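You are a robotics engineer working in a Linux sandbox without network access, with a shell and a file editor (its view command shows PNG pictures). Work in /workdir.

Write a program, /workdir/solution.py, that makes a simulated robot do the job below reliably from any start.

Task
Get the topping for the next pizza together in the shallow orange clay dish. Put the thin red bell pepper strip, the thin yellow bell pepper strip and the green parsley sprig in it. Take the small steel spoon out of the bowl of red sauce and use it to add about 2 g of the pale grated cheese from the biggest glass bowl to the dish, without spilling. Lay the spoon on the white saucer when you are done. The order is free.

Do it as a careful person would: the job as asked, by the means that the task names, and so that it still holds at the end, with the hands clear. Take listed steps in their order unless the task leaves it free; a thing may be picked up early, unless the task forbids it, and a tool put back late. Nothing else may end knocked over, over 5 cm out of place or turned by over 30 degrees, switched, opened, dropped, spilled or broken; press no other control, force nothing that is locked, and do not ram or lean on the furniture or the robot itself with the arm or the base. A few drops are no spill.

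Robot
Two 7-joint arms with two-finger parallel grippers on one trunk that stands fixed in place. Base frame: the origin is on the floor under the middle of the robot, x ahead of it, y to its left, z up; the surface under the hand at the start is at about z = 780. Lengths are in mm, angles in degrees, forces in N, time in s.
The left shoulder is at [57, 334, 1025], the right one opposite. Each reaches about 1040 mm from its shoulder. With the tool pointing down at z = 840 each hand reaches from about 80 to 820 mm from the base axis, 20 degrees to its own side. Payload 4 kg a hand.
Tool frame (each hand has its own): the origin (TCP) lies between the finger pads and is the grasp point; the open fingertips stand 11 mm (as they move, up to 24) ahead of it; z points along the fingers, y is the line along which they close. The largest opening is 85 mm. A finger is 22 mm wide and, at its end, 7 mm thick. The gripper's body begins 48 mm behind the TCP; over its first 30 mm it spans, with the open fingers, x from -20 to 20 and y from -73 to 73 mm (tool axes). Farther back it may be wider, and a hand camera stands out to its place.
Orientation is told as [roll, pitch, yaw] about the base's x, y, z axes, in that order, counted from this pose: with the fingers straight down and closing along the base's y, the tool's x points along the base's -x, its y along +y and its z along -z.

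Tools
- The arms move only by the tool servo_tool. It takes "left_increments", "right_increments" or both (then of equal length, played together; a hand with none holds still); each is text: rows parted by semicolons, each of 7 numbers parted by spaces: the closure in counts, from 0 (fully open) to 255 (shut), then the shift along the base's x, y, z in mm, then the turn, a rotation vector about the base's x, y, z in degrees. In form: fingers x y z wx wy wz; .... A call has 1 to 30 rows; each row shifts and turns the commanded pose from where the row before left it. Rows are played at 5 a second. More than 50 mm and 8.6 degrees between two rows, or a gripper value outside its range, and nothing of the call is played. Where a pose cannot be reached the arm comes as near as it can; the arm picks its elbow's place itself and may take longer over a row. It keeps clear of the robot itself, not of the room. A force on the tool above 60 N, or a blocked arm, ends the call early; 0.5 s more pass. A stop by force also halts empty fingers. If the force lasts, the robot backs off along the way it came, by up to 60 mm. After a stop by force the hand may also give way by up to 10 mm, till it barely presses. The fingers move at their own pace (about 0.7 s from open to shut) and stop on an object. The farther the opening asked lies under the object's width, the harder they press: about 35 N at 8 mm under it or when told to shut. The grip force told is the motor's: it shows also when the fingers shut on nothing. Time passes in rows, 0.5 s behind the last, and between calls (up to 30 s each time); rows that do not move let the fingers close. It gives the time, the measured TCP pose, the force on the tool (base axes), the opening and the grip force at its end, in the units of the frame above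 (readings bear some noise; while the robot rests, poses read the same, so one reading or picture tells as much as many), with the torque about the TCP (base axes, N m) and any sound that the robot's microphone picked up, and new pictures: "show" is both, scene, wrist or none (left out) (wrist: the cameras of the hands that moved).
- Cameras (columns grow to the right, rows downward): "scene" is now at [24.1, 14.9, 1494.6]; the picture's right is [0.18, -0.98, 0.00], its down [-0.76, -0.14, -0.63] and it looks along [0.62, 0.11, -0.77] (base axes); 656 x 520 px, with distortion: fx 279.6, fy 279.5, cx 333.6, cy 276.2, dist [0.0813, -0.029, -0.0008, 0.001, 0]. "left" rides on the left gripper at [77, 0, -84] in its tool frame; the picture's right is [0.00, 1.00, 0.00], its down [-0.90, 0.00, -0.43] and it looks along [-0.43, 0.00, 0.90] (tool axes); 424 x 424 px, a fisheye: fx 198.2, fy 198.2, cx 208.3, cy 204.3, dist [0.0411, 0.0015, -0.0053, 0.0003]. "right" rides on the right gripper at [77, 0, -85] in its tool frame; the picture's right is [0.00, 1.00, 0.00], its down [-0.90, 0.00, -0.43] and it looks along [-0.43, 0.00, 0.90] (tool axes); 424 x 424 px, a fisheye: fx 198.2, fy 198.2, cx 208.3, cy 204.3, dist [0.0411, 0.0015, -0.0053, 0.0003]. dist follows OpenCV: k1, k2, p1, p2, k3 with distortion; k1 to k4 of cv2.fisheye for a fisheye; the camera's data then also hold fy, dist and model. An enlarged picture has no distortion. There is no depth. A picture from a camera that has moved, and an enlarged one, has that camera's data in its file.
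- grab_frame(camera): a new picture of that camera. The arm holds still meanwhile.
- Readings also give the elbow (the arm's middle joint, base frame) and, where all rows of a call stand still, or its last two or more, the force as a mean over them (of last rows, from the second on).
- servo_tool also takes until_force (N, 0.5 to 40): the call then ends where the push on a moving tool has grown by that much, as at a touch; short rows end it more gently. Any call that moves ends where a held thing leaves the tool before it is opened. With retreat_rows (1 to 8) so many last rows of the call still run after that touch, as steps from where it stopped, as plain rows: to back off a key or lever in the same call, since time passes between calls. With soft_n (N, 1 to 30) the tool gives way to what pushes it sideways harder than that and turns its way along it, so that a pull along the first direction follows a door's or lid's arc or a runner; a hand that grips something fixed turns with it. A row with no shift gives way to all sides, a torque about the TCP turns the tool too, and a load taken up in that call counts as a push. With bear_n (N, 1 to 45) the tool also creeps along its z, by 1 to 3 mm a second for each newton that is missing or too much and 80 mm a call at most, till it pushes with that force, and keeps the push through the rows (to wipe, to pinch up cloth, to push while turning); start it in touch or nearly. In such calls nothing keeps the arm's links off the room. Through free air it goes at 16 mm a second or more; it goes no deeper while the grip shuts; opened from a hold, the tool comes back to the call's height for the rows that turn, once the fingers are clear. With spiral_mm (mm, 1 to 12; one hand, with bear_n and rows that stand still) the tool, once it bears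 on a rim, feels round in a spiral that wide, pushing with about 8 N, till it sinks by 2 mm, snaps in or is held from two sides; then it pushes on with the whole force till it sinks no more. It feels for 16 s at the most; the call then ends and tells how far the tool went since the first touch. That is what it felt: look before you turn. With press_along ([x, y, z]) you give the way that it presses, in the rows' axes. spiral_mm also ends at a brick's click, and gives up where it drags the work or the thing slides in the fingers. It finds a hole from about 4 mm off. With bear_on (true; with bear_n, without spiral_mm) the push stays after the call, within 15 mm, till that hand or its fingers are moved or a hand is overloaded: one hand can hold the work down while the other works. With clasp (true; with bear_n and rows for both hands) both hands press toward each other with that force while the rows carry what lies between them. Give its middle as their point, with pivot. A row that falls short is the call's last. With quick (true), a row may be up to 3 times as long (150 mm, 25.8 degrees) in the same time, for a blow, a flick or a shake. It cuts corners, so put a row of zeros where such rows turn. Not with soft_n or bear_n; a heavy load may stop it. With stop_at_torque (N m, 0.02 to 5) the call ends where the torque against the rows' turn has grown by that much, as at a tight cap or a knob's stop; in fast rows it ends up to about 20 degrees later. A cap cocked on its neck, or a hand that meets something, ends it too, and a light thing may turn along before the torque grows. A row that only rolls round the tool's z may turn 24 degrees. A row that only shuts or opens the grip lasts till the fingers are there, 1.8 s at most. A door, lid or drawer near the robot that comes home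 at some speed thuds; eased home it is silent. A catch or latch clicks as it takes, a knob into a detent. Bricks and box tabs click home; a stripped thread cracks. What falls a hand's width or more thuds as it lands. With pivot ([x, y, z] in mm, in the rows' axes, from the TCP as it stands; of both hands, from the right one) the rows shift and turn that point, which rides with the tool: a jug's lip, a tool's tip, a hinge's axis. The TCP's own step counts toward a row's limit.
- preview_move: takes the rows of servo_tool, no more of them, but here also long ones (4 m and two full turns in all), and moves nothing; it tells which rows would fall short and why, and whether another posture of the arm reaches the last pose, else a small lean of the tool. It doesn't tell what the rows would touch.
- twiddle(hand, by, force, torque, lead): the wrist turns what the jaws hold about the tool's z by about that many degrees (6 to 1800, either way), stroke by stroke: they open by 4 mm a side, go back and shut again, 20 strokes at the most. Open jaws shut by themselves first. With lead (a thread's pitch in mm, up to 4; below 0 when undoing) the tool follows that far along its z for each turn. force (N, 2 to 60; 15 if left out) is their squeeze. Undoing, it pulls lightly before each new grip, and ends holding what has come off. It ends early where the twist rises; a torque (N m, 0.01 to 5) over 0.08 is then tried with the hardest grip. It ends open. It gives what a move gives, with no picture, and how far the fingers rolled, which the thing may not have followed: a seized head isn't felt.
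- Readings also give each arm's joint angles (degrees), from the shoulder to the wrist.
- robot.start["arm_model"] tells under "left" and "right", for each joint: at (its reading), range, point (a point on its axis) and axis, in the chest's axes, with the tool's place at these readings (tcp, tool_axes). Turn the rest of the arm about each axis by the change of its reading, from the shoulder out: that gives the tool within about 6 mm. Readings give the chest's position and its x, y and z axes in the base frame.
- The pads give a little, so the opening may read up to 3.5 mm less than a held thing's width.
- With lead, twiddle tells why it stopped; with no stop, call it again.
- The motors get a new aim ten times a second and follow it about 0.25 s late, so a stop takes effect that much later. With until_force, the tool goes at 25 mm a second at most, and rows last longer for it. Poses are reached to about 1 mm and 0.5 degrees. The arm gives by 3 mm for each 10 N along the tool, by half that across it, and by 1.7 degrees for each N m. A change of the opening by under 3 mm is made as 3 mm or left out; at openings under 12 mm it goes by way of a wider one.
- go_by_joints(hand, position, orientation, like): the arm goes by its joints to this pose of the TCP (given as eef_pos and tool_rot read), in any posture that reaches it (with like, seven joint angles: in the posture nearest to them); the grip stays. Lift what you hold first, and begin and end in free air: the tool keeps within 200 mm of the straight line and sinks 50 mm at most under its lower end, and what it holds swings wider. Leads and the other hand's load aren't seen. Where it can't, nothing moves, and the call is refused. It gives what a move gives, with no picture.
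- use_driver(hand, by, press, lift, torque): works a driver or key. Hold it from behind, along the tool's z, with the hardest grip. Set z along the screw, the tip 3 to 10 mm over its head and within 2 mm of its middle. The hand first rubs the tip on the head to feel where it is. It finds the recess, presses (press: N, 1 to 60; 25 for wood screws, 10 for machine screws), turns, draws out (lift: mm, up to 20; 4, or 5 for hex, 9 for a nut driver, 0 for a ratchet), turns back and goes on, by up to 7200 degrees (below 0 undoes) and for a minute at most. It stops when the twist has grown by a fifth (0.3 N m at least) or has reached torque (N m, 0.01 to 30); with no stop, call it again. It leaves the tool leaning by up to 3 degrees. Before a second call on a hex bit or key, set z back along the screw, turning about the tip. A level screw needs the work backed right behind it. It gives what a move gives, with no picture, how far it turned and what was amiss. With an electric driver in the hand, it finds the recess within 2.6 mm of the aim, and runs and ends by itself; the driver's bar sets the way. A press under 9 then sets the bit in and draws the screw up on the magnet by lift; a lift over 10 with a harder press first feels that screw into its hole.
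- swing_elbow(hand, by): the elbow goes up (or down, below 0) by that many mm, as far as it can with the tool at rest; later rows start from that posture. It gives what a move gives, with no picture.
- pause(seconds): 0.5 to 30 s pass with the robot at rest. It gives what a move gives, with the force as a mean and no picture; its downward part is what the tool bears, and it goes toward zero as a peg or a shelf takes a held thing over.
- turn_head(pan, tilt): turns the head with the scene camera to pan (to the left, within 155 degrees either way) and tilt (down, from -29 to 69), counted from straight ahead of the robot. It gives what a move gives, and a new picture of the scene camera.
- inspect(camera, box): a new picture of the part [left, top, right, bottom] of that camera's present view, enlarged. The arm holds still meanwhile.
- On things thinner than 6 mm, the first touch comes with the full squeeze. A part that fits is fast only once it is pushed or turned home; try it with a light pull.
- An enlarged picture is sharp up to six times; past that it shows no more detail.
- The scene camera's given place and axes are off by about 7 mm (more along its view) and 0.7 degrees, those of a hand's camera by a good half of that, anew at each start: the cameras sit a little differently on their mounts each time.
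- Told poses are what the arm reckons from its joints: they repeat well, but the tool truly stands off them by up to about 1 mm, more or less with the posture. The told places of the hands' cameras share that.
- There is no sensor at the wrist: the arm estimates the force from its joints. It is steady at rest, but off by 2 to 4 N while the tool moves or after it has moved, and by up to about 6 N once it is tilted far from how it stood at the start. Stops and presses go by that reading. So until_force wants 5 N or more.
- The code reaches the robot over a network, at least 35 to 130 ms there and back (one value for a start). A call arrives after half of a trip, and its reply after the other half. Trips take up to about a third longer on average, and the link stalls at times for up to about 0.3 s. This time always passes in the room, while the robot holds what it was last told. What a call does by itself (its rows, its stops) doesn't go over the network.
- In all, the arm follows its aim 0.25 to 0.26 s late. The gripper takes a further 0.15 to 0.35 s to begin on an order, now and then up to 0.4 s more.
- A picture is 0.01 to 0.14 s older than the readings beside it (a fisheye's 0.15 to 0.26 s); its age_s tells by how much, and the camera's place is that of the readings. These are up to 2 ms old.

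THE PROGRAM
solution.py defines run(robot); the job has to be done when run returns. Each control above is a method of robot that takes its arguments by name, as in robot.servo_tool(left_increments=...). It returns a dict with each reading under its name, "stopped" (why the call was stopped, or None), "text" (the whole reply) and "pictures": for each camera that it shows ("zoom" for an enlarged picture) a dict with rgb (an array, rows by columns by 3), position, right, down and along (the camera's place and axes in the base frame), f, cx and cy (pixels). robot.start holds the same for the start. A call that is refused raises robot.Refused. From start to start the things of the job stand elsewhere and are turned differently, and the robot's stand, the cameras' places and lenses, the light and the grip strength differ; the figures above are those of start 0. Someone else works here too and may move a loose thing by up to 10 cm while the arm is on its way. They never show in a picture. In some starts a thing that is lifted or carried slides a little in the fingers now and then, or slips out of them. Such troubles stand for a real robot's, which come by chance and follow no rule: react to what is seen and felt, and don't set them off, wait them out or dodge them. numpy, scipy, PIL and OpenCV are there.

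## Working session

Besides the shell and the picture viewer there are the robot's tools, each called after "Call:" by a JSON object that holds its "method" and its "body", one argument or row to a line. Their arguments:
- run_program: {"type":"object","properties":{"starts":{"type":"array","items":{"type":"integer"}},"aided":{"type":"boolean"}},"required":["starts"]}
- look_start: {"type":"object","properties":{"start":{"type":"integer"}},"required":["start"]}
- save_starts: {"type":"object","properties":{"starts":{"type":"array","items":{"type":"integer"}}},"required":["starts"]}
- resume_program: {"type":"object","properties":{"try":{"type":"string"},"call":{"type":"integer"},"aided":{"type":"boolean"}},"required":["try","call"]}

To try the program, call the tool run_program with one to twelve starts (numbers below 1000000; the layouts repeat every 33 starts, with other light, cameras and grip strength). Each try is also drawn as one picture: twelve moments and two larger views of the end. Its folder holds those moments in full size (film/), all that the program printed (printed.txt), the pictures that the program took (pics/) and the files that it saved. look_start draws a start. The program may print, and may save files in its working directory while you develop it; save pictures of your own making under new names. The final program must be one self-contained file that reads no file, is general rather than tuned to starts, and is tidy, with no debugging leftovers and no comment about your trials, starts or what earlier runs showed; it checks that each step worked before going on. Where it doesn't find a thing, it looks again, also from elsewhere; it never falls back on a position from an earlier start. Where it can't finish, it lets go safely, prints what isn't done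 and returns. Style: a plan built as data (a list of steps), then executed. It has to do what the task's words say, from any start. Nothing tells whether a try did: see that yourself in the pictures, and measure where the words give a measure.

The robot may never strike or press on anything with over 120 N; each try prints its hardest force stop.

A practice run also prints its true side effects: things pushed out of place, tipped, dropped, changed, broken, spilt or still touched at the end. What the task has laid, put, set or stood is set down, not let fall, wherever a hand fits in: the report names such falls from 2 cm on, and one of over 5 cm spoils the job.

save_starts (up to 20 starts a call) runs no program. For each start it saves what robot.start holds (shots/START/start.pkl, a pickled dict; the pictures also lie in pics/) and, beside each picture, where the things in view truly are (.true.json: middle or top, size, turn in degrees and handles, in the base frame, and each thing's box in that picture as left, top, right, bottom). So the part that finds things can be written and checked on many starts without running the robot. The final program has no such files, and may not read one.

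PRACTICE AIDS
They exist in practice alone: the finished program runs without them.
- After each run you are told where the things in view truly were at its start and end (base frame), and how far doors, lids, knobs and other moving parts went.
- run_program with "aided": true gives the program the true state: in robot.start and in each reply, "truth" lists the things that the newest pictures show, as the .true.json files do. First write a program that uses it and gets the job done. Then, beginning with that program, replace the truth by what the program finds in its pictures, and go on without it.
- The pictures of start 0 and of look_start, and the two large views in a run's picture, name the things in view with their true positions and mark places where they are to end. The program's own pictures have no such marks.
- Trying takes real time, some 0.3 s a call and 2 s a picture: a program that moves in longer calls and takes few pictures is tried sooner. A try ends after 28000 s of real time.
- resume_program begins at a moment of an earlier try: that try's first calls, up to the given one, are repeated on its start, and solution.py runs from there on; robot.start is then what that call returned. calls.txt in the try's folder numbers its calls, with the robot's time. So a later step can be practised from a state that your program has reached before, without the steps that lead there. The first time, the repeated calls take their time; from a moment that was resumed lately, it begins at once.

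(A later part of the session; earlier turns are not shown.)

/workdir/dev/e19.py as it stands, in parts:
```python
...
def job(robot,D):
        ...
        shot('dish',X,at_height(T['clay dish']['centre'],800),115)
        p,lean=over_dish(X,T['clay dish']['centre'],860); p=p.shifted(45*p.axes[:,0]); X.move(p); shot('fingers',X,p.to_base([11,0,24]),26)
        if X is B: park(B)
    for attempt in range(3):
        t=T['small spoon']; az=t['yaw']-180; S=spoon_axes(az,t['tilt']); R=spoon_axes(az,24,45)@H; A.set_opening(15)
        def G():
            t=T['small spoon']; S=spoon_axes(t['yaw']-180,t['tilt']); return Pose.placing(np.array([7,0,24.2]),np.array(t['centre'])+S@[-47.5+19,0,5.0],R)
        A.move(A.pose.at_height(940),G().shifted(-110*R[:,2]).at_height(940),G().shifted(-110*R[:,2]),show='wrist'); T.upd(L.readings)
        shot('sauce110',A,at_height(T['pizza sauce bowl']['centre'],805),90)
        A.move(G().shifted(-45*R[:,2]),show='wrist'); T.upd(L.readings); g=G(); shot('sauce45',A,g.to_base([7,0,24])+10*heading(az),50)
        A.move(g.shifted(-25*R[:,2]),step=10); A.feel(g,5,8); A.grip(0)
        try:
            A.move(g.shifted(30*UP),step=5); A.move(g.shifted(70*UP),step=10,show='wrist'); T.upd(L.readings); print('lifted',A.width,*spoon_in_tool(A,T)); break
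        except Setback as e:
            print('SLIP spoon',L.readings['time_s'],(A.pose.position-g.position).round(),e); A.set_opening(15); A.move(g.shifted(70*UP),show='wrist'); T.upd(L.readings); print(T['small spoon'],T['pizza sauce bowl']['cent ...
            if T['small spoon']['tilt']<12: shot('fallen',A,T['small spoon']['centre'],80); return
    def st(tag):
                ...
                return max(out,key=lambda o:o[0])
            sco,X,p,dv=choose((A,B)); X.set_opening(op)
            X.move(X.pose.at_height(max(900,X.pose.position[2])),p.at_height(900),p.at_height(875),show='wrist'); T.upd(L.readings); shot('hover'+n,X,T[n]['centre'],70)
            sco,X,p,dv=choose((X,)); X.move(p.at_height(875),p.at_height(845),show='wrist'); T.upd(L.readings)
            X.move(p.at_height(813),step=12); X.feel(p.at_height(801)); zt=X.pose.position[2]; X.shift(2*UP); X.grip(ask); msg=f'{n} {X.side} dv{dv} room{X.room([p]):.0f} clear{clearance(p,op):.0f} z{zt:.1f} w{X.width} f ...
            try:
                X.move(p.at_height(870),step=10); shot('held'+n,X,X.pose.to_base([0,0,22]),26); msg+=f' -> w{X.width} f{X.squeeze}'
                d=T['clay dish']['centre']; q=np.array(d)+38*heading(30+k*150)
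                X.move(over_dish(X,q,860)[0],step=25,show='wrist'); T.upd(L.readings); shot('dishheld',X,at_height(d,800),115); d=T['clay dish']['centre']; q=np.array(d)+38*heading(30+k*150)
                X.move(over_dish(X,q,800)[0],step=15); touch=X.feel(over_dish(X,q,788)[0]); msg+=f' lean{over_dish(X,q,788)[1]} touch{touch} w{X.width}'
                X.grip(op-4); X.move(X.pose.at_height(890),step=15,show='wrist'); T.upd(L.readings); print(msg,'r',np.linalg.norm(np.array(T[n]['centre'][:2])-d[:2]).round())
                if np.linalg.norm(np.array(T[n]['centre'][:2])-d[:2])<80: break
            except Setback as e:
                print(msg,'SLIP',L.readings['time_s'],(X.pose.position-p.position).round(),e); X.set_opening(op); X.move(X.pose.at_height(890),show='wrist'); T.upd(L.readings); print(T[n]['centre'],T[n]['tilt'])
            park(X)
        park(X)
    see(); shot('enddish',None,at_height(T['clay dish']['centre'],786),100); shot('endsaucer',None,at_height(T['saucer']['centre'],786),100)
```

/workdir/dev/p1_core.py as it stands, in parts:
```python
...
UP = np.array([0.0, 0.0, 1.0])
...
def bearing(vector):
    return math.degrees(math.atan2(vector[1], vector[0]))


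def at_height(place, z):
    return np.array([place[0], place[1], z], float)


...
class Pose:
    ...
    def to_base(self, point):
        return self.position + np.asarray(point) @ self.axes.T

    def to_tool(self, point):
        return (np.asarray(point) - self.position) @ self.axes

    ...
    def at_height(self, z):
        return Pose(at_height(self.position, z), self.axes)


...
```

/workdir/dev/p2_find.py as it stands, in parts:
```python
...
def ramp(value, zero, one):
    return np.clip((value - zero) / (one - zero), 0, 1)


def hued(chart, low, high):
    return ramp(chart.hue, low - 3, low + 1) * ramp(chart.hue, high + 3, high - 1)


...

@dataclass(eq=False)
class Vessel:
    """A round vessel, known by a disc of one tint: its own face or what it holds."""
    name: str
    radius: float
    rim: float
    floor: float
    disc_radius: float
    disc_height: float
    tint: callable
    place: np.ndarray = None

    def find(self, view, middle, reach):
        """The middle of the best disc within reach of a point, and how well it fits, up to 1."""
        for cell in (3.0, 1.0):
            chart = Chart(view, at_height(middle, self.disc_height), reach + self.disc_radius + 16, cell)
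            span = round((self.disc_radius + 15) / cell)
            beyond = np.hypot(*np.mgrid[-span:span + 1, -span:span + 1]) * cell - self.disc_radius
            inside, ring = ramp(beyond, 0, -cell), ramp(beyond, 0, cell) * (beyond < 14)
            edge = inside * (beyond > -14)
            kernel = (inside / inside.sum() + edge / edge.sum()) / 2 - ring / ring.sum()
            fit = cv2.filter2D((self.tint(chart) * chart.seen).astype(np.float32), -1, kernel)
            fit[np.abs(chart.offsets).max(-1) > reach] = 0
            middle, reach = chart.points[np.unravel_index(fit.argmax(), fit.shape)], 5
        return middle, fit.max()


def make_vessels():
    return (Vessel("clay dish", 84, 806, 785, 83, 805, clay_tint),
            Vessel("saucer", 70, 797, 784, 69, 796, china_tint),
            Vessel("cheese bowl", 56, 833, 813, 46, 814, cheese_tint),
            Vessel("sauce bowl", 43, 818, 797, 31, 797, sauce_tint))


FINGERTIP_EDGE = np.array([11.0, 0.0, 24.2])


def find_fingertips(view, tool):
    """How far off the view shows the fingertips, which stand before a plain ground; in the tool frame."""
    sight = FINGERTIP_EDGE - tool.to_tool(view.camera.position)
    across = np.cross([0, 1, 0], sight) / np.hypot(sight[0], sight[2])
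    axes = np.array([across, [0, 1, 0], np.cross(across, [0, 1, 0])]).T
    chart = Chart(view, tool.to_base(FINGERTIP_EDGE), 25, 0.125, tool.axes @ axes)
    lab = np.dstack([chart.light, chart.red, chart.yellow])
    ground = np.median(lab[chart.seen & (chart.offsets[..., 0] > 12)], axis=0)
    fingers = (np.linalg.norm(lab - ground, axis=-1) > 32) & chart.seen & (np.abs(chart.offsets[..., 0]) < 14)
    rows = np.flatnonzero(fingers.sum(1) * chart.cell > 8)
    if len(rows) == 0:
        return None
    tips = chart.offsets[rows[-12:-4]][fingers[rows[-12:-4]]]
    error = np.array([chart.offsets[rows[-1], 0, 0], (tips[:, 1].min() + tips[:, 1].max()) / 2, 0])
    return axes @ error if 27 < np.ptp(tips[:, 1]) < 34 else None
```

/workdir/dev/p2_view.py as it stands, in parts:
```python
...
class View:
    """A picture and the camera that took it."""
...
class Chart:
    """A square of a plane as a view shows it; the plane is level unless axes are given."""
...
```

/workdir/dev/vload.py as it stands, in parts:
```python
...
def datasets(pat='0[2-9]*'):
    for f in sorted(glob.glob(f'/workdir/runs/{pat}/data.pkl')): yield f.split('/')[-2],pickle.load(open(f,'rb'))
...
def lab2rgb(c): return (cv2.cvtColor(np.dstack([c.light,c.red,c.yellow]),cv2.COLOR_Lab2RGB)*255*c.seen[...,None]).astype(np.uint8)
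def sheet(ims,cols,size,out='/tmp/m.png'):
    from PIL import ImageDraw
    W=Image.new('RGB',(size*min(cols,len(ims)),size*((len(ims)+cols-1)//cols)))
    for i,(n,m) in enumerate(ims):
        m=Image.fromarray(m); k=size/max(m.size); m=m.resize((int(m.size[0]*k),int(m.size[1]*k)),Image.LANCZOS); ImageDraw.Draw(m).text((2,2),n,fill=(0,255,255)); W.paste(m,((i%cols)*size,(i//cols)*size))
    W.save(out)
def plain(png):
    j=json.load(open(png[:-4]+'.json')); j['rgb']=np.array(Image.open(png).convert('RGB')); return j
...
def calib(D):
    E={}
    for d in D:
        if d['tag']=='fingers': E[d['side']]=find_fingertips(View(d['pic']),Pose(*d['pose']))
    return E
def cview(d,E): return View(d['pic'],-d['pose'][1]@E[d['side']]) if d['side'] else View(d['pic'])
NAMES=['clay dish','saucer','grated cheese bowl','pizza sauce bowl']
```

View /tmp/m.png

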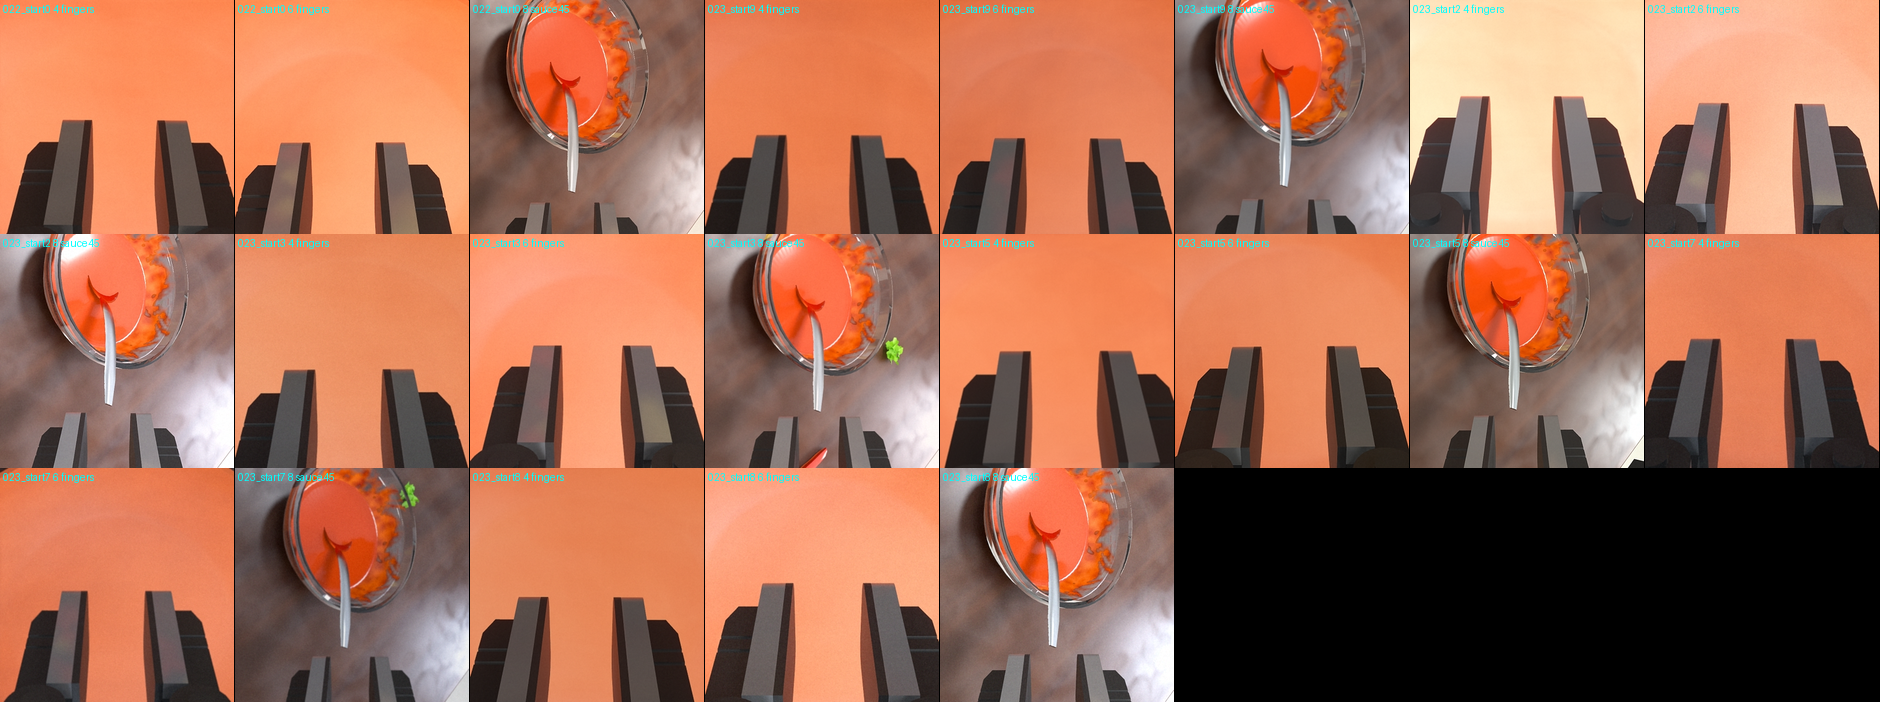

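```bash
cd /workdir && python3 - <<'EOF'
s=open('/workdir/dev/p2_find.py').read()
i=s.index('def find_fingertips')
s=s[:i]+'''def find_camera_shift(view, tool, opening):
    """How far a hand's camera sits from its told place, by the fingertips before a plain ground."""
    camera = tool.to_tool(view.camera.position)
    sight = (FINGERTIP_EDGE - camera) / np.linalg.norm(FINGERTIP_EDGE - camera)
    across = np.cross([0, 1, 0], sight)
    chart = Chart(view, tool.to_base(FINGERTIP_EDGE), 32, 0.125, tool.axes @ np.c_[across, [0, 1, 0], sight])
    lab = np.dstack([chart.light, chart.red, chart.yellow])
    ground = np.median(lab[chart.seen & (chart.offsets[..., 0] > 12)], axis=0)
    fingers = (np.linalg.norm(lab - ground, axis=-1) > 32) & chart.seen & (np.abs(chart.offsets[..., 0]) < 15)
    rows = np.flatnonzero(fingers.sum(1) * chart.cell > 8)
    if len(rows) < 20:
        return None
    sideways = chart.offsets[rows[-12:-6]][fingers[rows[-12:-6]]][:, 1]
    left, right = sideways[sideways < sideways.mean()], sideways[sideways > sideways.mean()]
    scale = (opening + PAD) / (right.mean() - left.mean())
    edge = FINGERTIP_EDGE + across * chart.offsets[rows[-1], 0, 0] + [0, (left.mean() + right.mean()) / 2, 0]
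    shift = FINGERTIP_EDGE - scale * (edge - camera) - camera
    print(opening,round(right.mean() - left.mean(),2),round(np.ptp(left),2),round(np.ptp(right),2),round(scale,3),end=' | ')
    return shift if np.linalg.norm(shift) < 25 else None
'''
s=s.replace("FINGERTIP_EDGE = ","PAD = 7.0\nFINGERTIP_EDGE = ")
open('/workdir/dev/p2_find.py','w').write(s)
s=open('/workdir/dev/vload.py').read()
s=s.replace("find_fingertips(View(d['pic']),Pose(*d['pose']))","find_camera_shift(View(d['pic']),Pose(*d['pose']),d['width'])").replace("-d['pose'][1]@E","d['pose'][1]@E")
open('/workdir/dev/vload.py','w').write(s)
EOF
python3 - <<'EOF'
exec(open('/workdir/dev/vload.py').read())
for r,D in datasets():
    E=calib(D); print(r,{k:v.round(1) if v is not None else None for k,v in E.items()})
EOF
```

```text
14.8 21.68 6.88 7.0 1.006 | 15.2 21.73 6.88 6.62 1.022 | 022_start0 {'right': array([2.2, 0.5, 0.5]), 'left': array([7.4, 3.7, 1.3])}
15.0 21.83 7.12 7.0 1.008 | 022_start9 {'right': array([3. , 1.3, 0.7])}
15.2 21.31 6.88 6.88 1.042 | 15.2 22.34 7.38 7.0 0.994 | 023_start2 {'right': array([-0.9, -0.1, -6.8]), 'left': array([-1.9, -0.4, -0.2])}
14.8 22.76 7.25 7.38 0.958 | 14.3 20.91 6.62 7.0 1.019 | 023_start3 {'right': array([ 1. , -0.9,  6.9]), 'left': array([-0.2, -1.9, -2.9])}
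15.2 23.29 7.12 7.75 0.953 | 15.6 21.79 6.88 6.88 1.037 | 023_start5 {'right': array([-1.8, -4. ,  5.9]), 'left': array([ 2.3,  1.3, -4.1])}
15.2 22.21 7.12 6.88 1.0 | 15.2 19.51 6.12 6.12 1.138 | 023_start7 {'right': array([-1.6,  0.2, -0.9]), 'left': array([ 10.5,  -1.7, -13. ])}
14.8 21.85 7.12 6.88 0.998 | 15.1 23.54 7.38 7.62 0.939 | 023_start8 {'right': array([5.1, 1.6, 3.4]), 'left': array([-3. , -2.1,  7.2])}
15.0 21.92 7.12 7.0 1.004 | 14.3 22.5 7.25 7.25 0.947 | 023_start9 {'right': array([2.6, 1.1, 1. ]), 'left': array([ 0.9, -0.3,  8.4])}
```

```bash
cd /workdir && python3 - <<'EOF'
s=open('/workdir/dev/p2_find.py').read()
s=s.replace("""    print(opening,round(right.mean() - left.mean(),2),round(np.ptp(left),2),round(np.ptp(right),2),round(scale,3),end=' | ')\n""","").replace("PAD = 7.0","PAD = 6.9")
s+='''

@dataclass
class Sighting:
    place: np.ndarray
    azimuth: float
    fit: float


@dataclass(eq=False)
class Morsel:
    """A small thing of one strong colour, with the openings at which it is met and held."""
    name: str
    hues: tuple
    length: float
    width: float
    height: float
    opening: float
    grip: float

    def find(self, view, middle, reach):
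        """What looks like it within reach of a point of the ground, the best first."""
        chart = Chart(view, middle + UP * self.height / 2, reach + 25, 0.5)
        tinted = (hued(chart, *self.hues) * ramp(chart.chroma, 26, 38) > 0.5) & chart.seen
        whole = cv2.morphologyEx(tinted.astype(np.uint8), cv2.MORPH_CLOSE, np.ones((7, 7)))
        crowd = cv2.boxFilter(whole.astype(np.float32), -1, (121, 121), normalize=False)
        _, labels, boxes, centres = cv2.connectedComponentsWithStats(whole)
        sightings = []
        for label in np.flatnonzero(boxes[1:, cv2.CC_STAT_AREA] * chart.cell ** 2 > 30) + 1:
            spots = chart.points[labels == label][:, :2]
            across, along = np.linalg.eigh(np.cov(spots.T))[1].T
            extent = np.percentile(spots @ np.c_[along, across], [1, 99], axis=0)
            place = at_height(np.c_[along, across] @ extent.mean(0), middle[2])
            misfit = np.log((np.ptp(extent, axis=0) + chart.cell) / [self.length, self.width + 1]) / [0.4, 0.55]
            alone = min(1, len(spots) / max(1, crowd[int(centres[label, 1]), int(centres[label, 0])]))
            if np.abs(place - middle).max() < reach:
                sightings.append(Sighting(place, bearing(along), alone * math.exp(-misfit @ misfit / 2)))
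        return sorted(sightings, key=lambda sighting: -sighting.fit)


def make_morsels():
    return (Morsel("red pepper strip", (18, 41), 23, 6, 5, 20, 3.5),
            Morsel("yellow pepper strip", (72, 108), 32, 6, 5, 20, 3.5),
            Morsel("parsley sprig", (115, 150), 19, 16, 8, 32, 14))
'''
open('/workdir/dev/p2_find.py','w').write(s)
open('/workdir/dev/vload.py','a').write("MN=['bell pepper strip23','bell pepper strip32','parsley sprig']\n")
EOF
cat > /tmp/t2.py <<'EOF'
exec(open('/workdir/dev/vload.py').read())
V=make_vessels(); M=make_morsels()
for r,D in datasets():
    if len(D)<20: continue
    E=calib(D); print('==',r)
    for m,n in zip(M,MN):
        t=D[4]['truth'].get(n); S=[]
        for d,y in zip(D[:3],(330,0,-330)): S+=m.find(View(d['pic']),np.array([520,y,780.]),230)
        S.sort(key=lambda s:-s.fit); ok=lambda s:t and np.linalg.norm(s.place[:2]-t['centre'][:2])<35
        line=f"{n[-7:]} tiles true {[round(s.fit,2) for s in S if ok(s)]} false {[(round(s.fit,2),s.place[:2].round().astype(int).tolist()) for s in S if not ok(s) and s.fit>0.05][:2]}"
        for d in D:
            if d['tag']=='hover'+n:
                t=d['truth'][n]; S=m.find(cview(d,E),at_height(t['centre'],780),45)
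                if S: e=(S[0].place-t['centre'])@d['pose'][1]; line+=' | %s %.2f e %.1f %.1f a %.0f'%(d['side'][0],S[0].fit,e[0],e[1],(S[0].azimuth-t['yaw']+90)%180-90)
                else: line+=' | none'
        d=[d for d in D if d['tag']=='enddish'][0]; S=m.find(View(d['pic']),at_height(d['truth']['clay dish']['centre'],785),75); line+=f' | dish {[round(s.fit,2) for s in S[:3]]}'
        print(line)
    line=''
    for d in D:
        k={'dish':0,'dishheld':0,'saucer':1,'cheese':2,'sauce110':3}.get(d['tag'])
        if k is not None:
            t=d['truth'][NAMES[k]]; p,q=V[k].find(cview(d,E),t['centre'],60); e=p-t['centre']; line+='%s %.0f,%.0f %.2f; '%(d['tag'][:5],e[0],e[1],q)
    print(line)
EOF
python3 /tmp/t2.py
```

```text
== 022_start0
strip23 tiles true [0.91] false [(np.float32(0.22), [538, -331]), (0.2, [340, 438])] | l 0.97 e 1.8 -0.4 a 0 | dish [0.89]
strip32 tiles true [0.98, 0.98] false [] | r 0.96 e 3.2 1.4 a 0 | dish [np.float32(0.94), 0.28]
y sprig tiles true [0.82] false [] | l 0.93 e 1.2 2.8 a -60 | dish [0.7]
dish 3,-1 0.91; dish 3,-1 0.88; sauce 0,-1 0.48; chees 2,4 0.59; chees 2,2 0.62; sauce 2,1 0.96; dishh 3,-2 0.79; dishh 3,-1 0.92; dishh 3,-2 0.68; 
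== 023_start2
strip23 tiles true [0.9] false [(np.float32(0.44), [558, -371]), (np.float32(0.16), [543, -316])] | l 0.98 e 0.7 -0.4 a 1 | l 0.26 e -0.7 1.4 a -0 | dish [0.44]
strip32 tiles true [0.93, 0.92] false [] | l 0.99 e 3.0 -0.5 a -0 | l 0.22 e -3.9 0.7 a -7 | dish [np.float32(0.18), np.float32(0.12)]
y sprig tiles true [0.94] false [] | l 0.96 e -0.7 1.6 a -61 | dish [0.72]
dish 2,2 0.73; dish 1,-3 0.85; sauce 2,-2 0.42; chees 1,2 0.62; chees 1,2 0.75; sauce 1,-1 0.94; dishh 3,-3 0.65; dishh 1,-3 0.87; dishh 3,-3 0.63; 
== 023_start3
strip23 tiles true [0.98] false [(np.float32(0.58), [506, -363]), (np.float32(0.23), [734, 33])] | r 0.92 e -0.3 0.7 a -2 | r 0.94 e 1.6 0.5 a -1 | r 0.93 e 0.3 0.3 a -1 | dish [0.89]
strip32 tiles true [np.float32(0.35)] false [] | l 0.98 e 1.3 1.3 a 0 | dish [1.0, 0.2]
y sprig tiles true [0.97] false [] | r 0.97 e 0.6 -4.0 a -66 | dish [0.89]
dish 3,1 0.91; dish 0,-2 0.87; sauce -1,-1 0.44; chees 1,1 0.76; chees 0,1 0.63; sauce 0,-1 0.95; dishh 4,1 0.75; dishh -2,-2 0.86; dishh 4,1 0.79; 
== 023_start5
strip23 tiles true [0.98] false [(np.float32(0.23), [710, 84]), (np.float32(0.2), [703, -142])] | l 0.94 e 1.5 0.7 a 0 | dish [0.88]
strip32 tiles true [] false [(1.0, [535, 209]), (0.99, [535, 209])] | l 0.96 e 2.7 0.0 a 0 | dish [np.float32(0.98), 0.2]
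y sprig tiles true [0.89] false [] | l 0.99 e 4.0 -2.5 a -59 | dish [0.84]
dish 2,2 0.91; dish 4,-1 0.90; sauce 4,2 0.42; chees 2,3 0.83; chees 3,2 0.84; sauce 3,3 0.89; dishh 5,-1 0.82; dishh 3,-1 0.90; dishh 4,-1 0.70; 
== 023_start7
strip23 tiles true [0.99] false [(np.float32(0.28), [618, -249]), (np.float32(0.22), [626, -261])] | l 0.99 e 2.3 -0.9 a -0 | dish [0.89]
strip32 tiles true [0.98] false [] | l 0.96 e 3.1 0.0 a -0 | dish [0.98, 0.26]
y sprig tiles true [0.98] false [] | r 0.96 e 0.1 -1.1 a -59 | dish [0.75]
dish 2,1 0.83; dish 1,-1 0.81; sauce -1,-4 0.49; chees 0,2 0.88; chees 0,1 0.87; sauce 2,0 0.93; dishh 3,-1 0.63; dishh 2,-2 0.82; dishh 3,1 0.63; 
== 023_start8
strip23 tiles true [0.95] false [(np.float32(0.33), [516, -354]), (np.float32(0.09), [736, -205])] | r 0.98 e 2.4 -1.7 a 1 | dish [0.95]
strip32 tiles true [1.0, 0.99] false [(np.float32(0.44), [679, -471])] | l 0.99 e 2.4 0.7 a 1 | l 0.98 e 2.2 1.2 a 0 | dish [0.98, 0.23]
y sprig tiles true [0.99] false [] | l 0.97 e -0.1 1.0 a -56 | dish [0.77]
dish 2,2 0.91; dish 0,-2 0.91; sauce 3,4 0.43; chees -1,4 0.40; chees -1,3 0.59; sauce -1,1 0.94; dishh 1,3 0.75; dishh -1,-2 0.88; dishh 0,-1 0.89; dishh 2,-2 0.71; 
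== 023_start9
strip23 tiles true [1.0, 1.0] false [(0.98, [357, 507]), (np.float32(0.44), [539, -240])] | r 0.99 e 1.4 -0.8 a 2 | dish [0.9]
strip32 tiles true [1.0] false [] | l 0.97 e 1.1 -1.5 a 1 | none | none | dish [0.26]
y sprig tiles true [0.97] false [] | l 0.94 e -0.1 0.6 a -64 | none | none | dish [0.81]
dish 2,1 0.91; dish 3,-2 0.86; sauce 3,-2 0.47; chees 4,0 0.85; chees 5,-3 0.83; sauce 3,-1 0.93; dishh 3,2 0.67; dishh 2,-2 0.91; dishh -1,-3 0.87; dishh 1,-2 0.64; dishh 1,-3 0.65; dishh 2,-3 0.65; 
```

```bash
cd /workdir && sed -i 's/FINGERTIP_EDGE = np.array(\[11.0, 0.0, 24.2\])/FINGERTIP_EDGE = np.array([9.7, 0.0, 23.4])/' dev/p2_find.py && cat > /tmp/t3.py <<'EOF'
exec(open('/workdir/dev/vload.py').read())
M=make_morsels(); ims=[]
DS=dict(datasets())
def show(d,E,m,p,r):
    c=Chart(cview(d,E),at_height(p,783),r,0.5); ims.append((d['tag'],lab2rgb(c))); t=hued(c,*m.hues)*ramp(c.chroma,26,38); ims.append(('',np.dstack([t,c.chroma/80,t*0]).clip(0,1).__mul__(255).astype(np.uint8)))
D=DS['023_start2']; E=calib(D)
for k in (0,1):
    d=[d for d in D if d['tag']=='hover'+MN[k]][1]; show(d,E,M[k],d['truth'][MN[k]]['centre'],40)
    d=D[-2]; show(d,E,M[k],d['truth']['clay dish']['centre'],70)
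D=DS['023_start3']; show(D[1],E,M[1],[384,-79],40)
D=DS['023_start9']; show(D[0],E,M[0],[357,507],60)
sheet(ims,6,310)
EOF
python3 /tmp/t3.py
```

```text
(no output)
```

View /tmp/m.png

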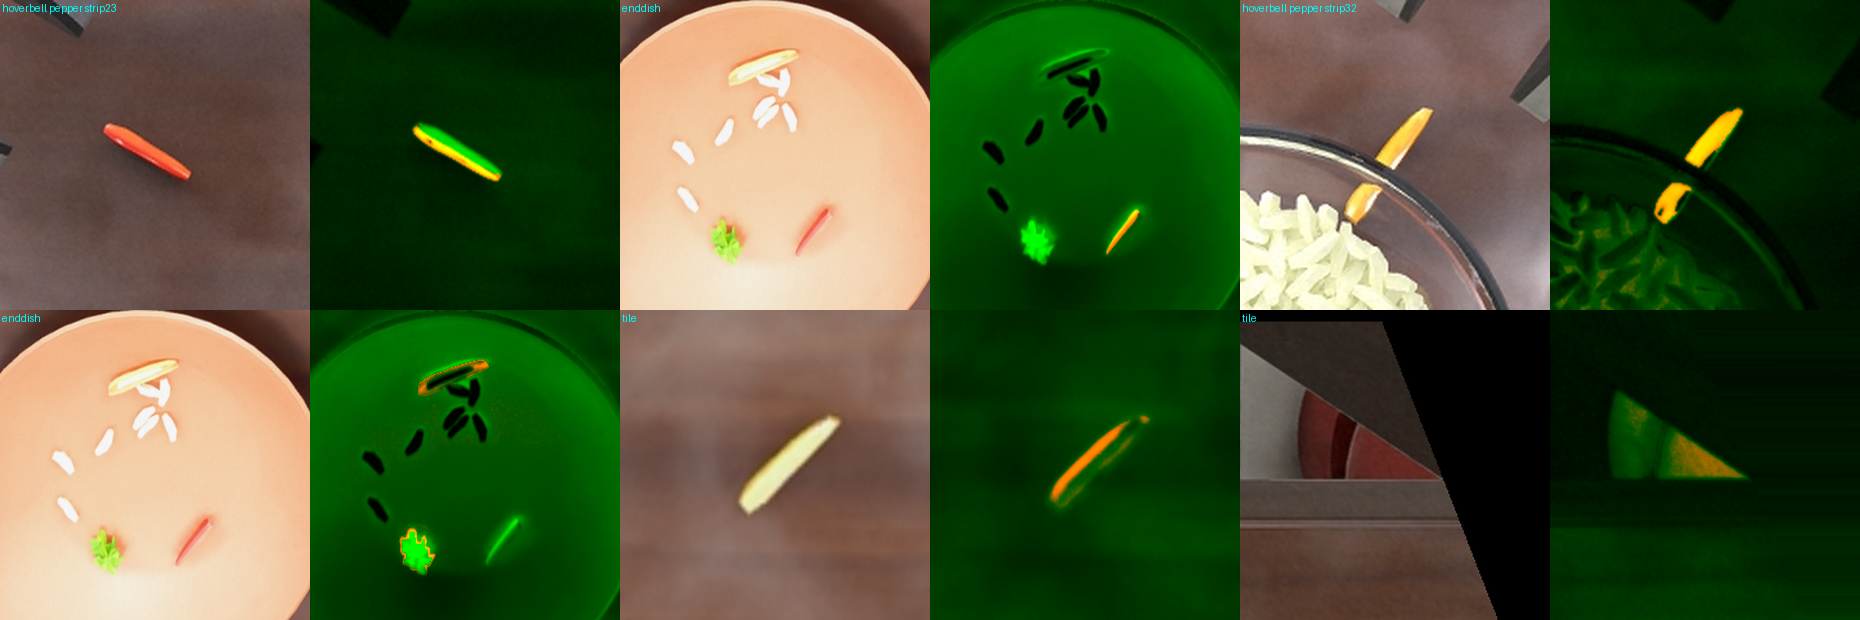

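```bash
cd /workdir && python3 - <<'EOF'
s=open('/workdir/dev/p2_find.py').read()
s=s.replace('''    hues: tuple
    length''','''    hues: tuple
    tint: tuple
    length''')
s=s.replace('''        tinted = (hued(chart, *self.hues) * ramp(chart.chroma, 26, 38) > 0.5) & chart.seen
''','''        strength = (self.tint[0] * chart.red + self.tint[1] * chart.yellow) * hued(chart, *self.hues) * chart.seen
        tinted = strength > np.maximum(1, cv2.dilate(strength.astype(np.float32), np.ones((61, 61))) / 2)
''')
s=s.replace('(18, 41), 23','(10, 52), (0.059, -0.035), 23').replace('(72, 108), 32','(65, 113), (-0.036, 0.036), 32').replace('(115, 150), 19','(113, 160), (-0.055, 0), 19')
open('/workdir/dev/p2_find.py','w').write(s)
open('/workdir/dev/vload.py','a').write('''
def plain_before(r,d):
    """the plain picture of the same camera taken nearest to a zoom"""
    side=d['side'] or 'scene'; best=None
    for f in sorted(glob.glob(f'/workdir/runs/{r}/pics/*_{side}.json')):
        j=json.load(open(f)); e=np.linalg.norm(np.array(j['position'])-d['pic']['position'])
        if e<1 and (best is None or True): best=(best or [])+[f]
    return [dict(d,pic=plain(f[:-5]+'.png')) for f in best or []]
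''')
EOF
cat > /tmp/t2.py <<'EOF'
exec(open('/workdir/dev/vload.py').read())
import sys
V=make_vessels(); M=make_morsels(); R=lambda x:round(float(x),2)
for r,D in datasets(sys.argv[1] if len(sys.argv)>1 else '0[2-9]*'):
    if len(D)<20: continue
    E=calib(D); print('==',r)
    for m,n in zip(M,MN):
        t=next((d['truth'][n] for d in D if n in d['truth']),None); S=[]
        for d,y in zip(D[:3],(330,0,-330)): S+=m.find(View(d['pic']),np.array([520,y,780.]),230)
        S=[s for s in S if np.linalg.norm(s.place[:2]-D[0]['truth']['pizza sauce bowl']['centre'][:2])>65]
        S.sort(key=lambda s:-s.fit); ok=lambda s:t and np.linalg.norm(s.place[:2]-t['centre'][:2])<35
        line=f"{n[-7:]} T{[R(s.fit) for s in S if ok(s)]} F{[(R(s.fit),*s.place[:2].round().astype(int).tolist()) for s in S if not ok(s) and s.fit>0.1][:2]}"
        for d in D:
            if d['tag']=='hover'+n:
                for dd in plain_before(r,d)[:1]:
                    t=d['truth'][n]; S=m.find(cview(dd,E),at_height(t['centre'],780),45)
                    if S: e=(S[0].place-t['centre'])@d['pose'][1]; line+=' | %s %.2f e %.1f %.1f a %.0f'%(d['side'][0],S[0].fit,e[0],e[1],(S[0].azimuth-t['yaw']+90)%180-90)
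                    else: line+=' | none'
        d=[d for d in D if d['tag']=='enddish'][0]; S=m.find(View(d['pic']),at_height(d['truth']['clay dish']['centre'],785),75); line+=f' | dish {[R(s.fit) for s in S[:2]]}'
        print(line)
    line=''
    for d in D:
        k={'dish':0,'dishheld':0,'saucer':1,'cheese':2,'sauce110':3}.get(d['tag'])
        if k is not None:
          for dd in plain_before(r,d)[:1]:
            t=d['truth'][NAMES[k]]; p,q=V[k].find(cview(dd,E),t['centre'],110); e=p-t['centre']; line+='%s %.0f,%.0f %.2f; '%(d['tag'][:5],e[0],e[1],q)
    print(line)
EOF
python3 /tmp/t2.py
```

```text
== 022_start0
strip23 T[0.96] F[] | l 0.99 e 1.6 -0.8 a -1 | dish [0.96]
strip32 T[1.0, 1.0] F[(0.18, 520, 107), (0.13, 542, 106)] | r 0.87 e 3.0 1.5 a -1 | dish [0.96, 0.29]
y sprig T[0.78] F[] | l 0.79 e -0.1 1.7 a -67 | dish [0.72]
dish 3,0 0.91; dish 3,0 0.86; sauce -4,-7 0.45; chees 0,4 0.90; chees 0,3 0.89; sauce 1,2 0.95; dishh 1,-1 0.74; dishh 0,1 0.90; dishh 3,-1 0.65; 
== 023_start2
strip23 T[0.96] F[] | l 0.99 e -1.2 -0.8 a 0 | l 0.64 e -1.5 -0.3 a 0 | dish [0.44]
strip32 T[0.97, 0.94] F[(0.1, 391, -75)] | l 0.96 e 2.1 -0.1 a 1 | l 0.18 e -5.1 0.1 a -7 | dish [1.0, 0.2]
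y sprig T[0.84] F[] | l 0.81 e -0.9 1.0 a -72 | dish [0.7]
dish 1,2 0.87; dish 1,-2 0.82; sauce 4,0 0.40; chees -1,3 0.85; chees 0,3 0.86; sauce 0,0 0.89; dishh 1,-3 0.68; dishh 2,-3 0.87; dishh 2,-2 0.61; 
== 023_start3
strip23 T[1.0] F[(0.12, 730, 6), (0.11, 735, 31)] | r 0.99 e -1.4 -0.2 a -2 | r 0.99 e 1.4 0.4 a -2 | r 0.99 e -0.6 -0.9 a -2 | dish [0.91]
strip32 T[1.0] F[(0.14, 405, -392)] | l 0.97 e 1.3 1.3 a 0 | dish [1.0, 0.22]
y sprig T[0.84] F[] | r 0.87 e -0.9 -4.4 a -68 | dish [0.88]
dish 2,2 0.86; dish 0,-1 0.85; sauce -5,-5 0.45; chees 0,0 0.83; chees 0,-2 0.83; sauce 0,0 0.94; dishh 3,2 0.74; dishh -2,-2 0.83; dishh 3,2 0.75; 
== 023_start5
strip23 T[0.99] F[] | l 1.00 e -0.0 0.0 a -0 | dish [0.99]
strip32 T[0.97, 0.94] F[(0.14, 324, -245)] | l 0.98 e 1.6 -0.6 a 0 | dish [0.99, 0.21]
y sprig T[0.81] F[] | l 0.87 e 2.5 -3.2 a -66 | dish [0.86]
dish 1,1 0.91; dish 3,1 0.89; sauce 1,-1 0.47; chees 3,0 0.91; chees 3,6 0.87; sauce 0,6 0.93; dishh 5,0 0.79; dishh 3,1 0.88; dishh 2,0 0.68; 
== 023_start7
strip23 T[1.0] F[] | l 0.99 e 0.7 -1.5 a 0 | dish [0.98]
strip32 T[0.97] F[] | l 0.97 e 2.4 -0.1 a 0 | dish [0.98, 0.25]
y sprig T[0.94] F[] | r 0.84 e -1.9 -1.3 a -67 | dish [0.75]
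dish 1,0 0.75; dish 1,-2 0.72; sauce -3,-5 0.59; chees -1,3 0.75; chees 0,2 0.66; sauce 2,0 0.95; dishh 4,0 0.56; dishh 1,-1 0.79; dishh 2,2 0.60; 
== 023_start8
strip23 T[0.94] F[] | r 0.99 e 1.0 -1.9 a -0 | dish [0.98]
strip32 T[1.0, 0.99] F[] | l 0.99 e 1.2 0.6 a 1 | l 0.96 e 1.1 1.1 a 0 | dish [0.98, 0.27]
y sprig T[0.94] F[] | l 0.86 e -1.1 -0.1 a -69 | dish [0.76]
dish 0,1 0.91; dish 0,-2 0.89; sauce 3,4 0.43; chees -3,2 0.88; chees -1,1 0.88; sauce -1,2 0.94; dishh 0,3 0.73; dishh -1,-1 0.86; dishh -1,-1 0.88; dishh 1,-1 0.69; 
== 023_start9
strip23 T[0.98, 0.98] F[(0.97, 357, 508)] | r 1.00 e 0.0 -1.1 a 0 | dish [0.99]
strip32 T[0.97] F[(0.16, 606, 76)] | l 0.97 e -1.1 -1.7 a 1 | none | none | dish [0.25]
y sprig T[0.9] F[] | l 0.78 e -1.2 0.9 a -77 | none | none | dish [0.81]
dish 1,1 0.90; dish 4,-3 0.81; sauce -1,-4 0.50; chees 1,4 0.83; chees 4,-3 0.77; sauce 3,0 0.96; dishh 1,2 0.66; dishh 2,-1 0.60; dishh 0,-3 0.61; dishh 2,-1 0.60; 
```

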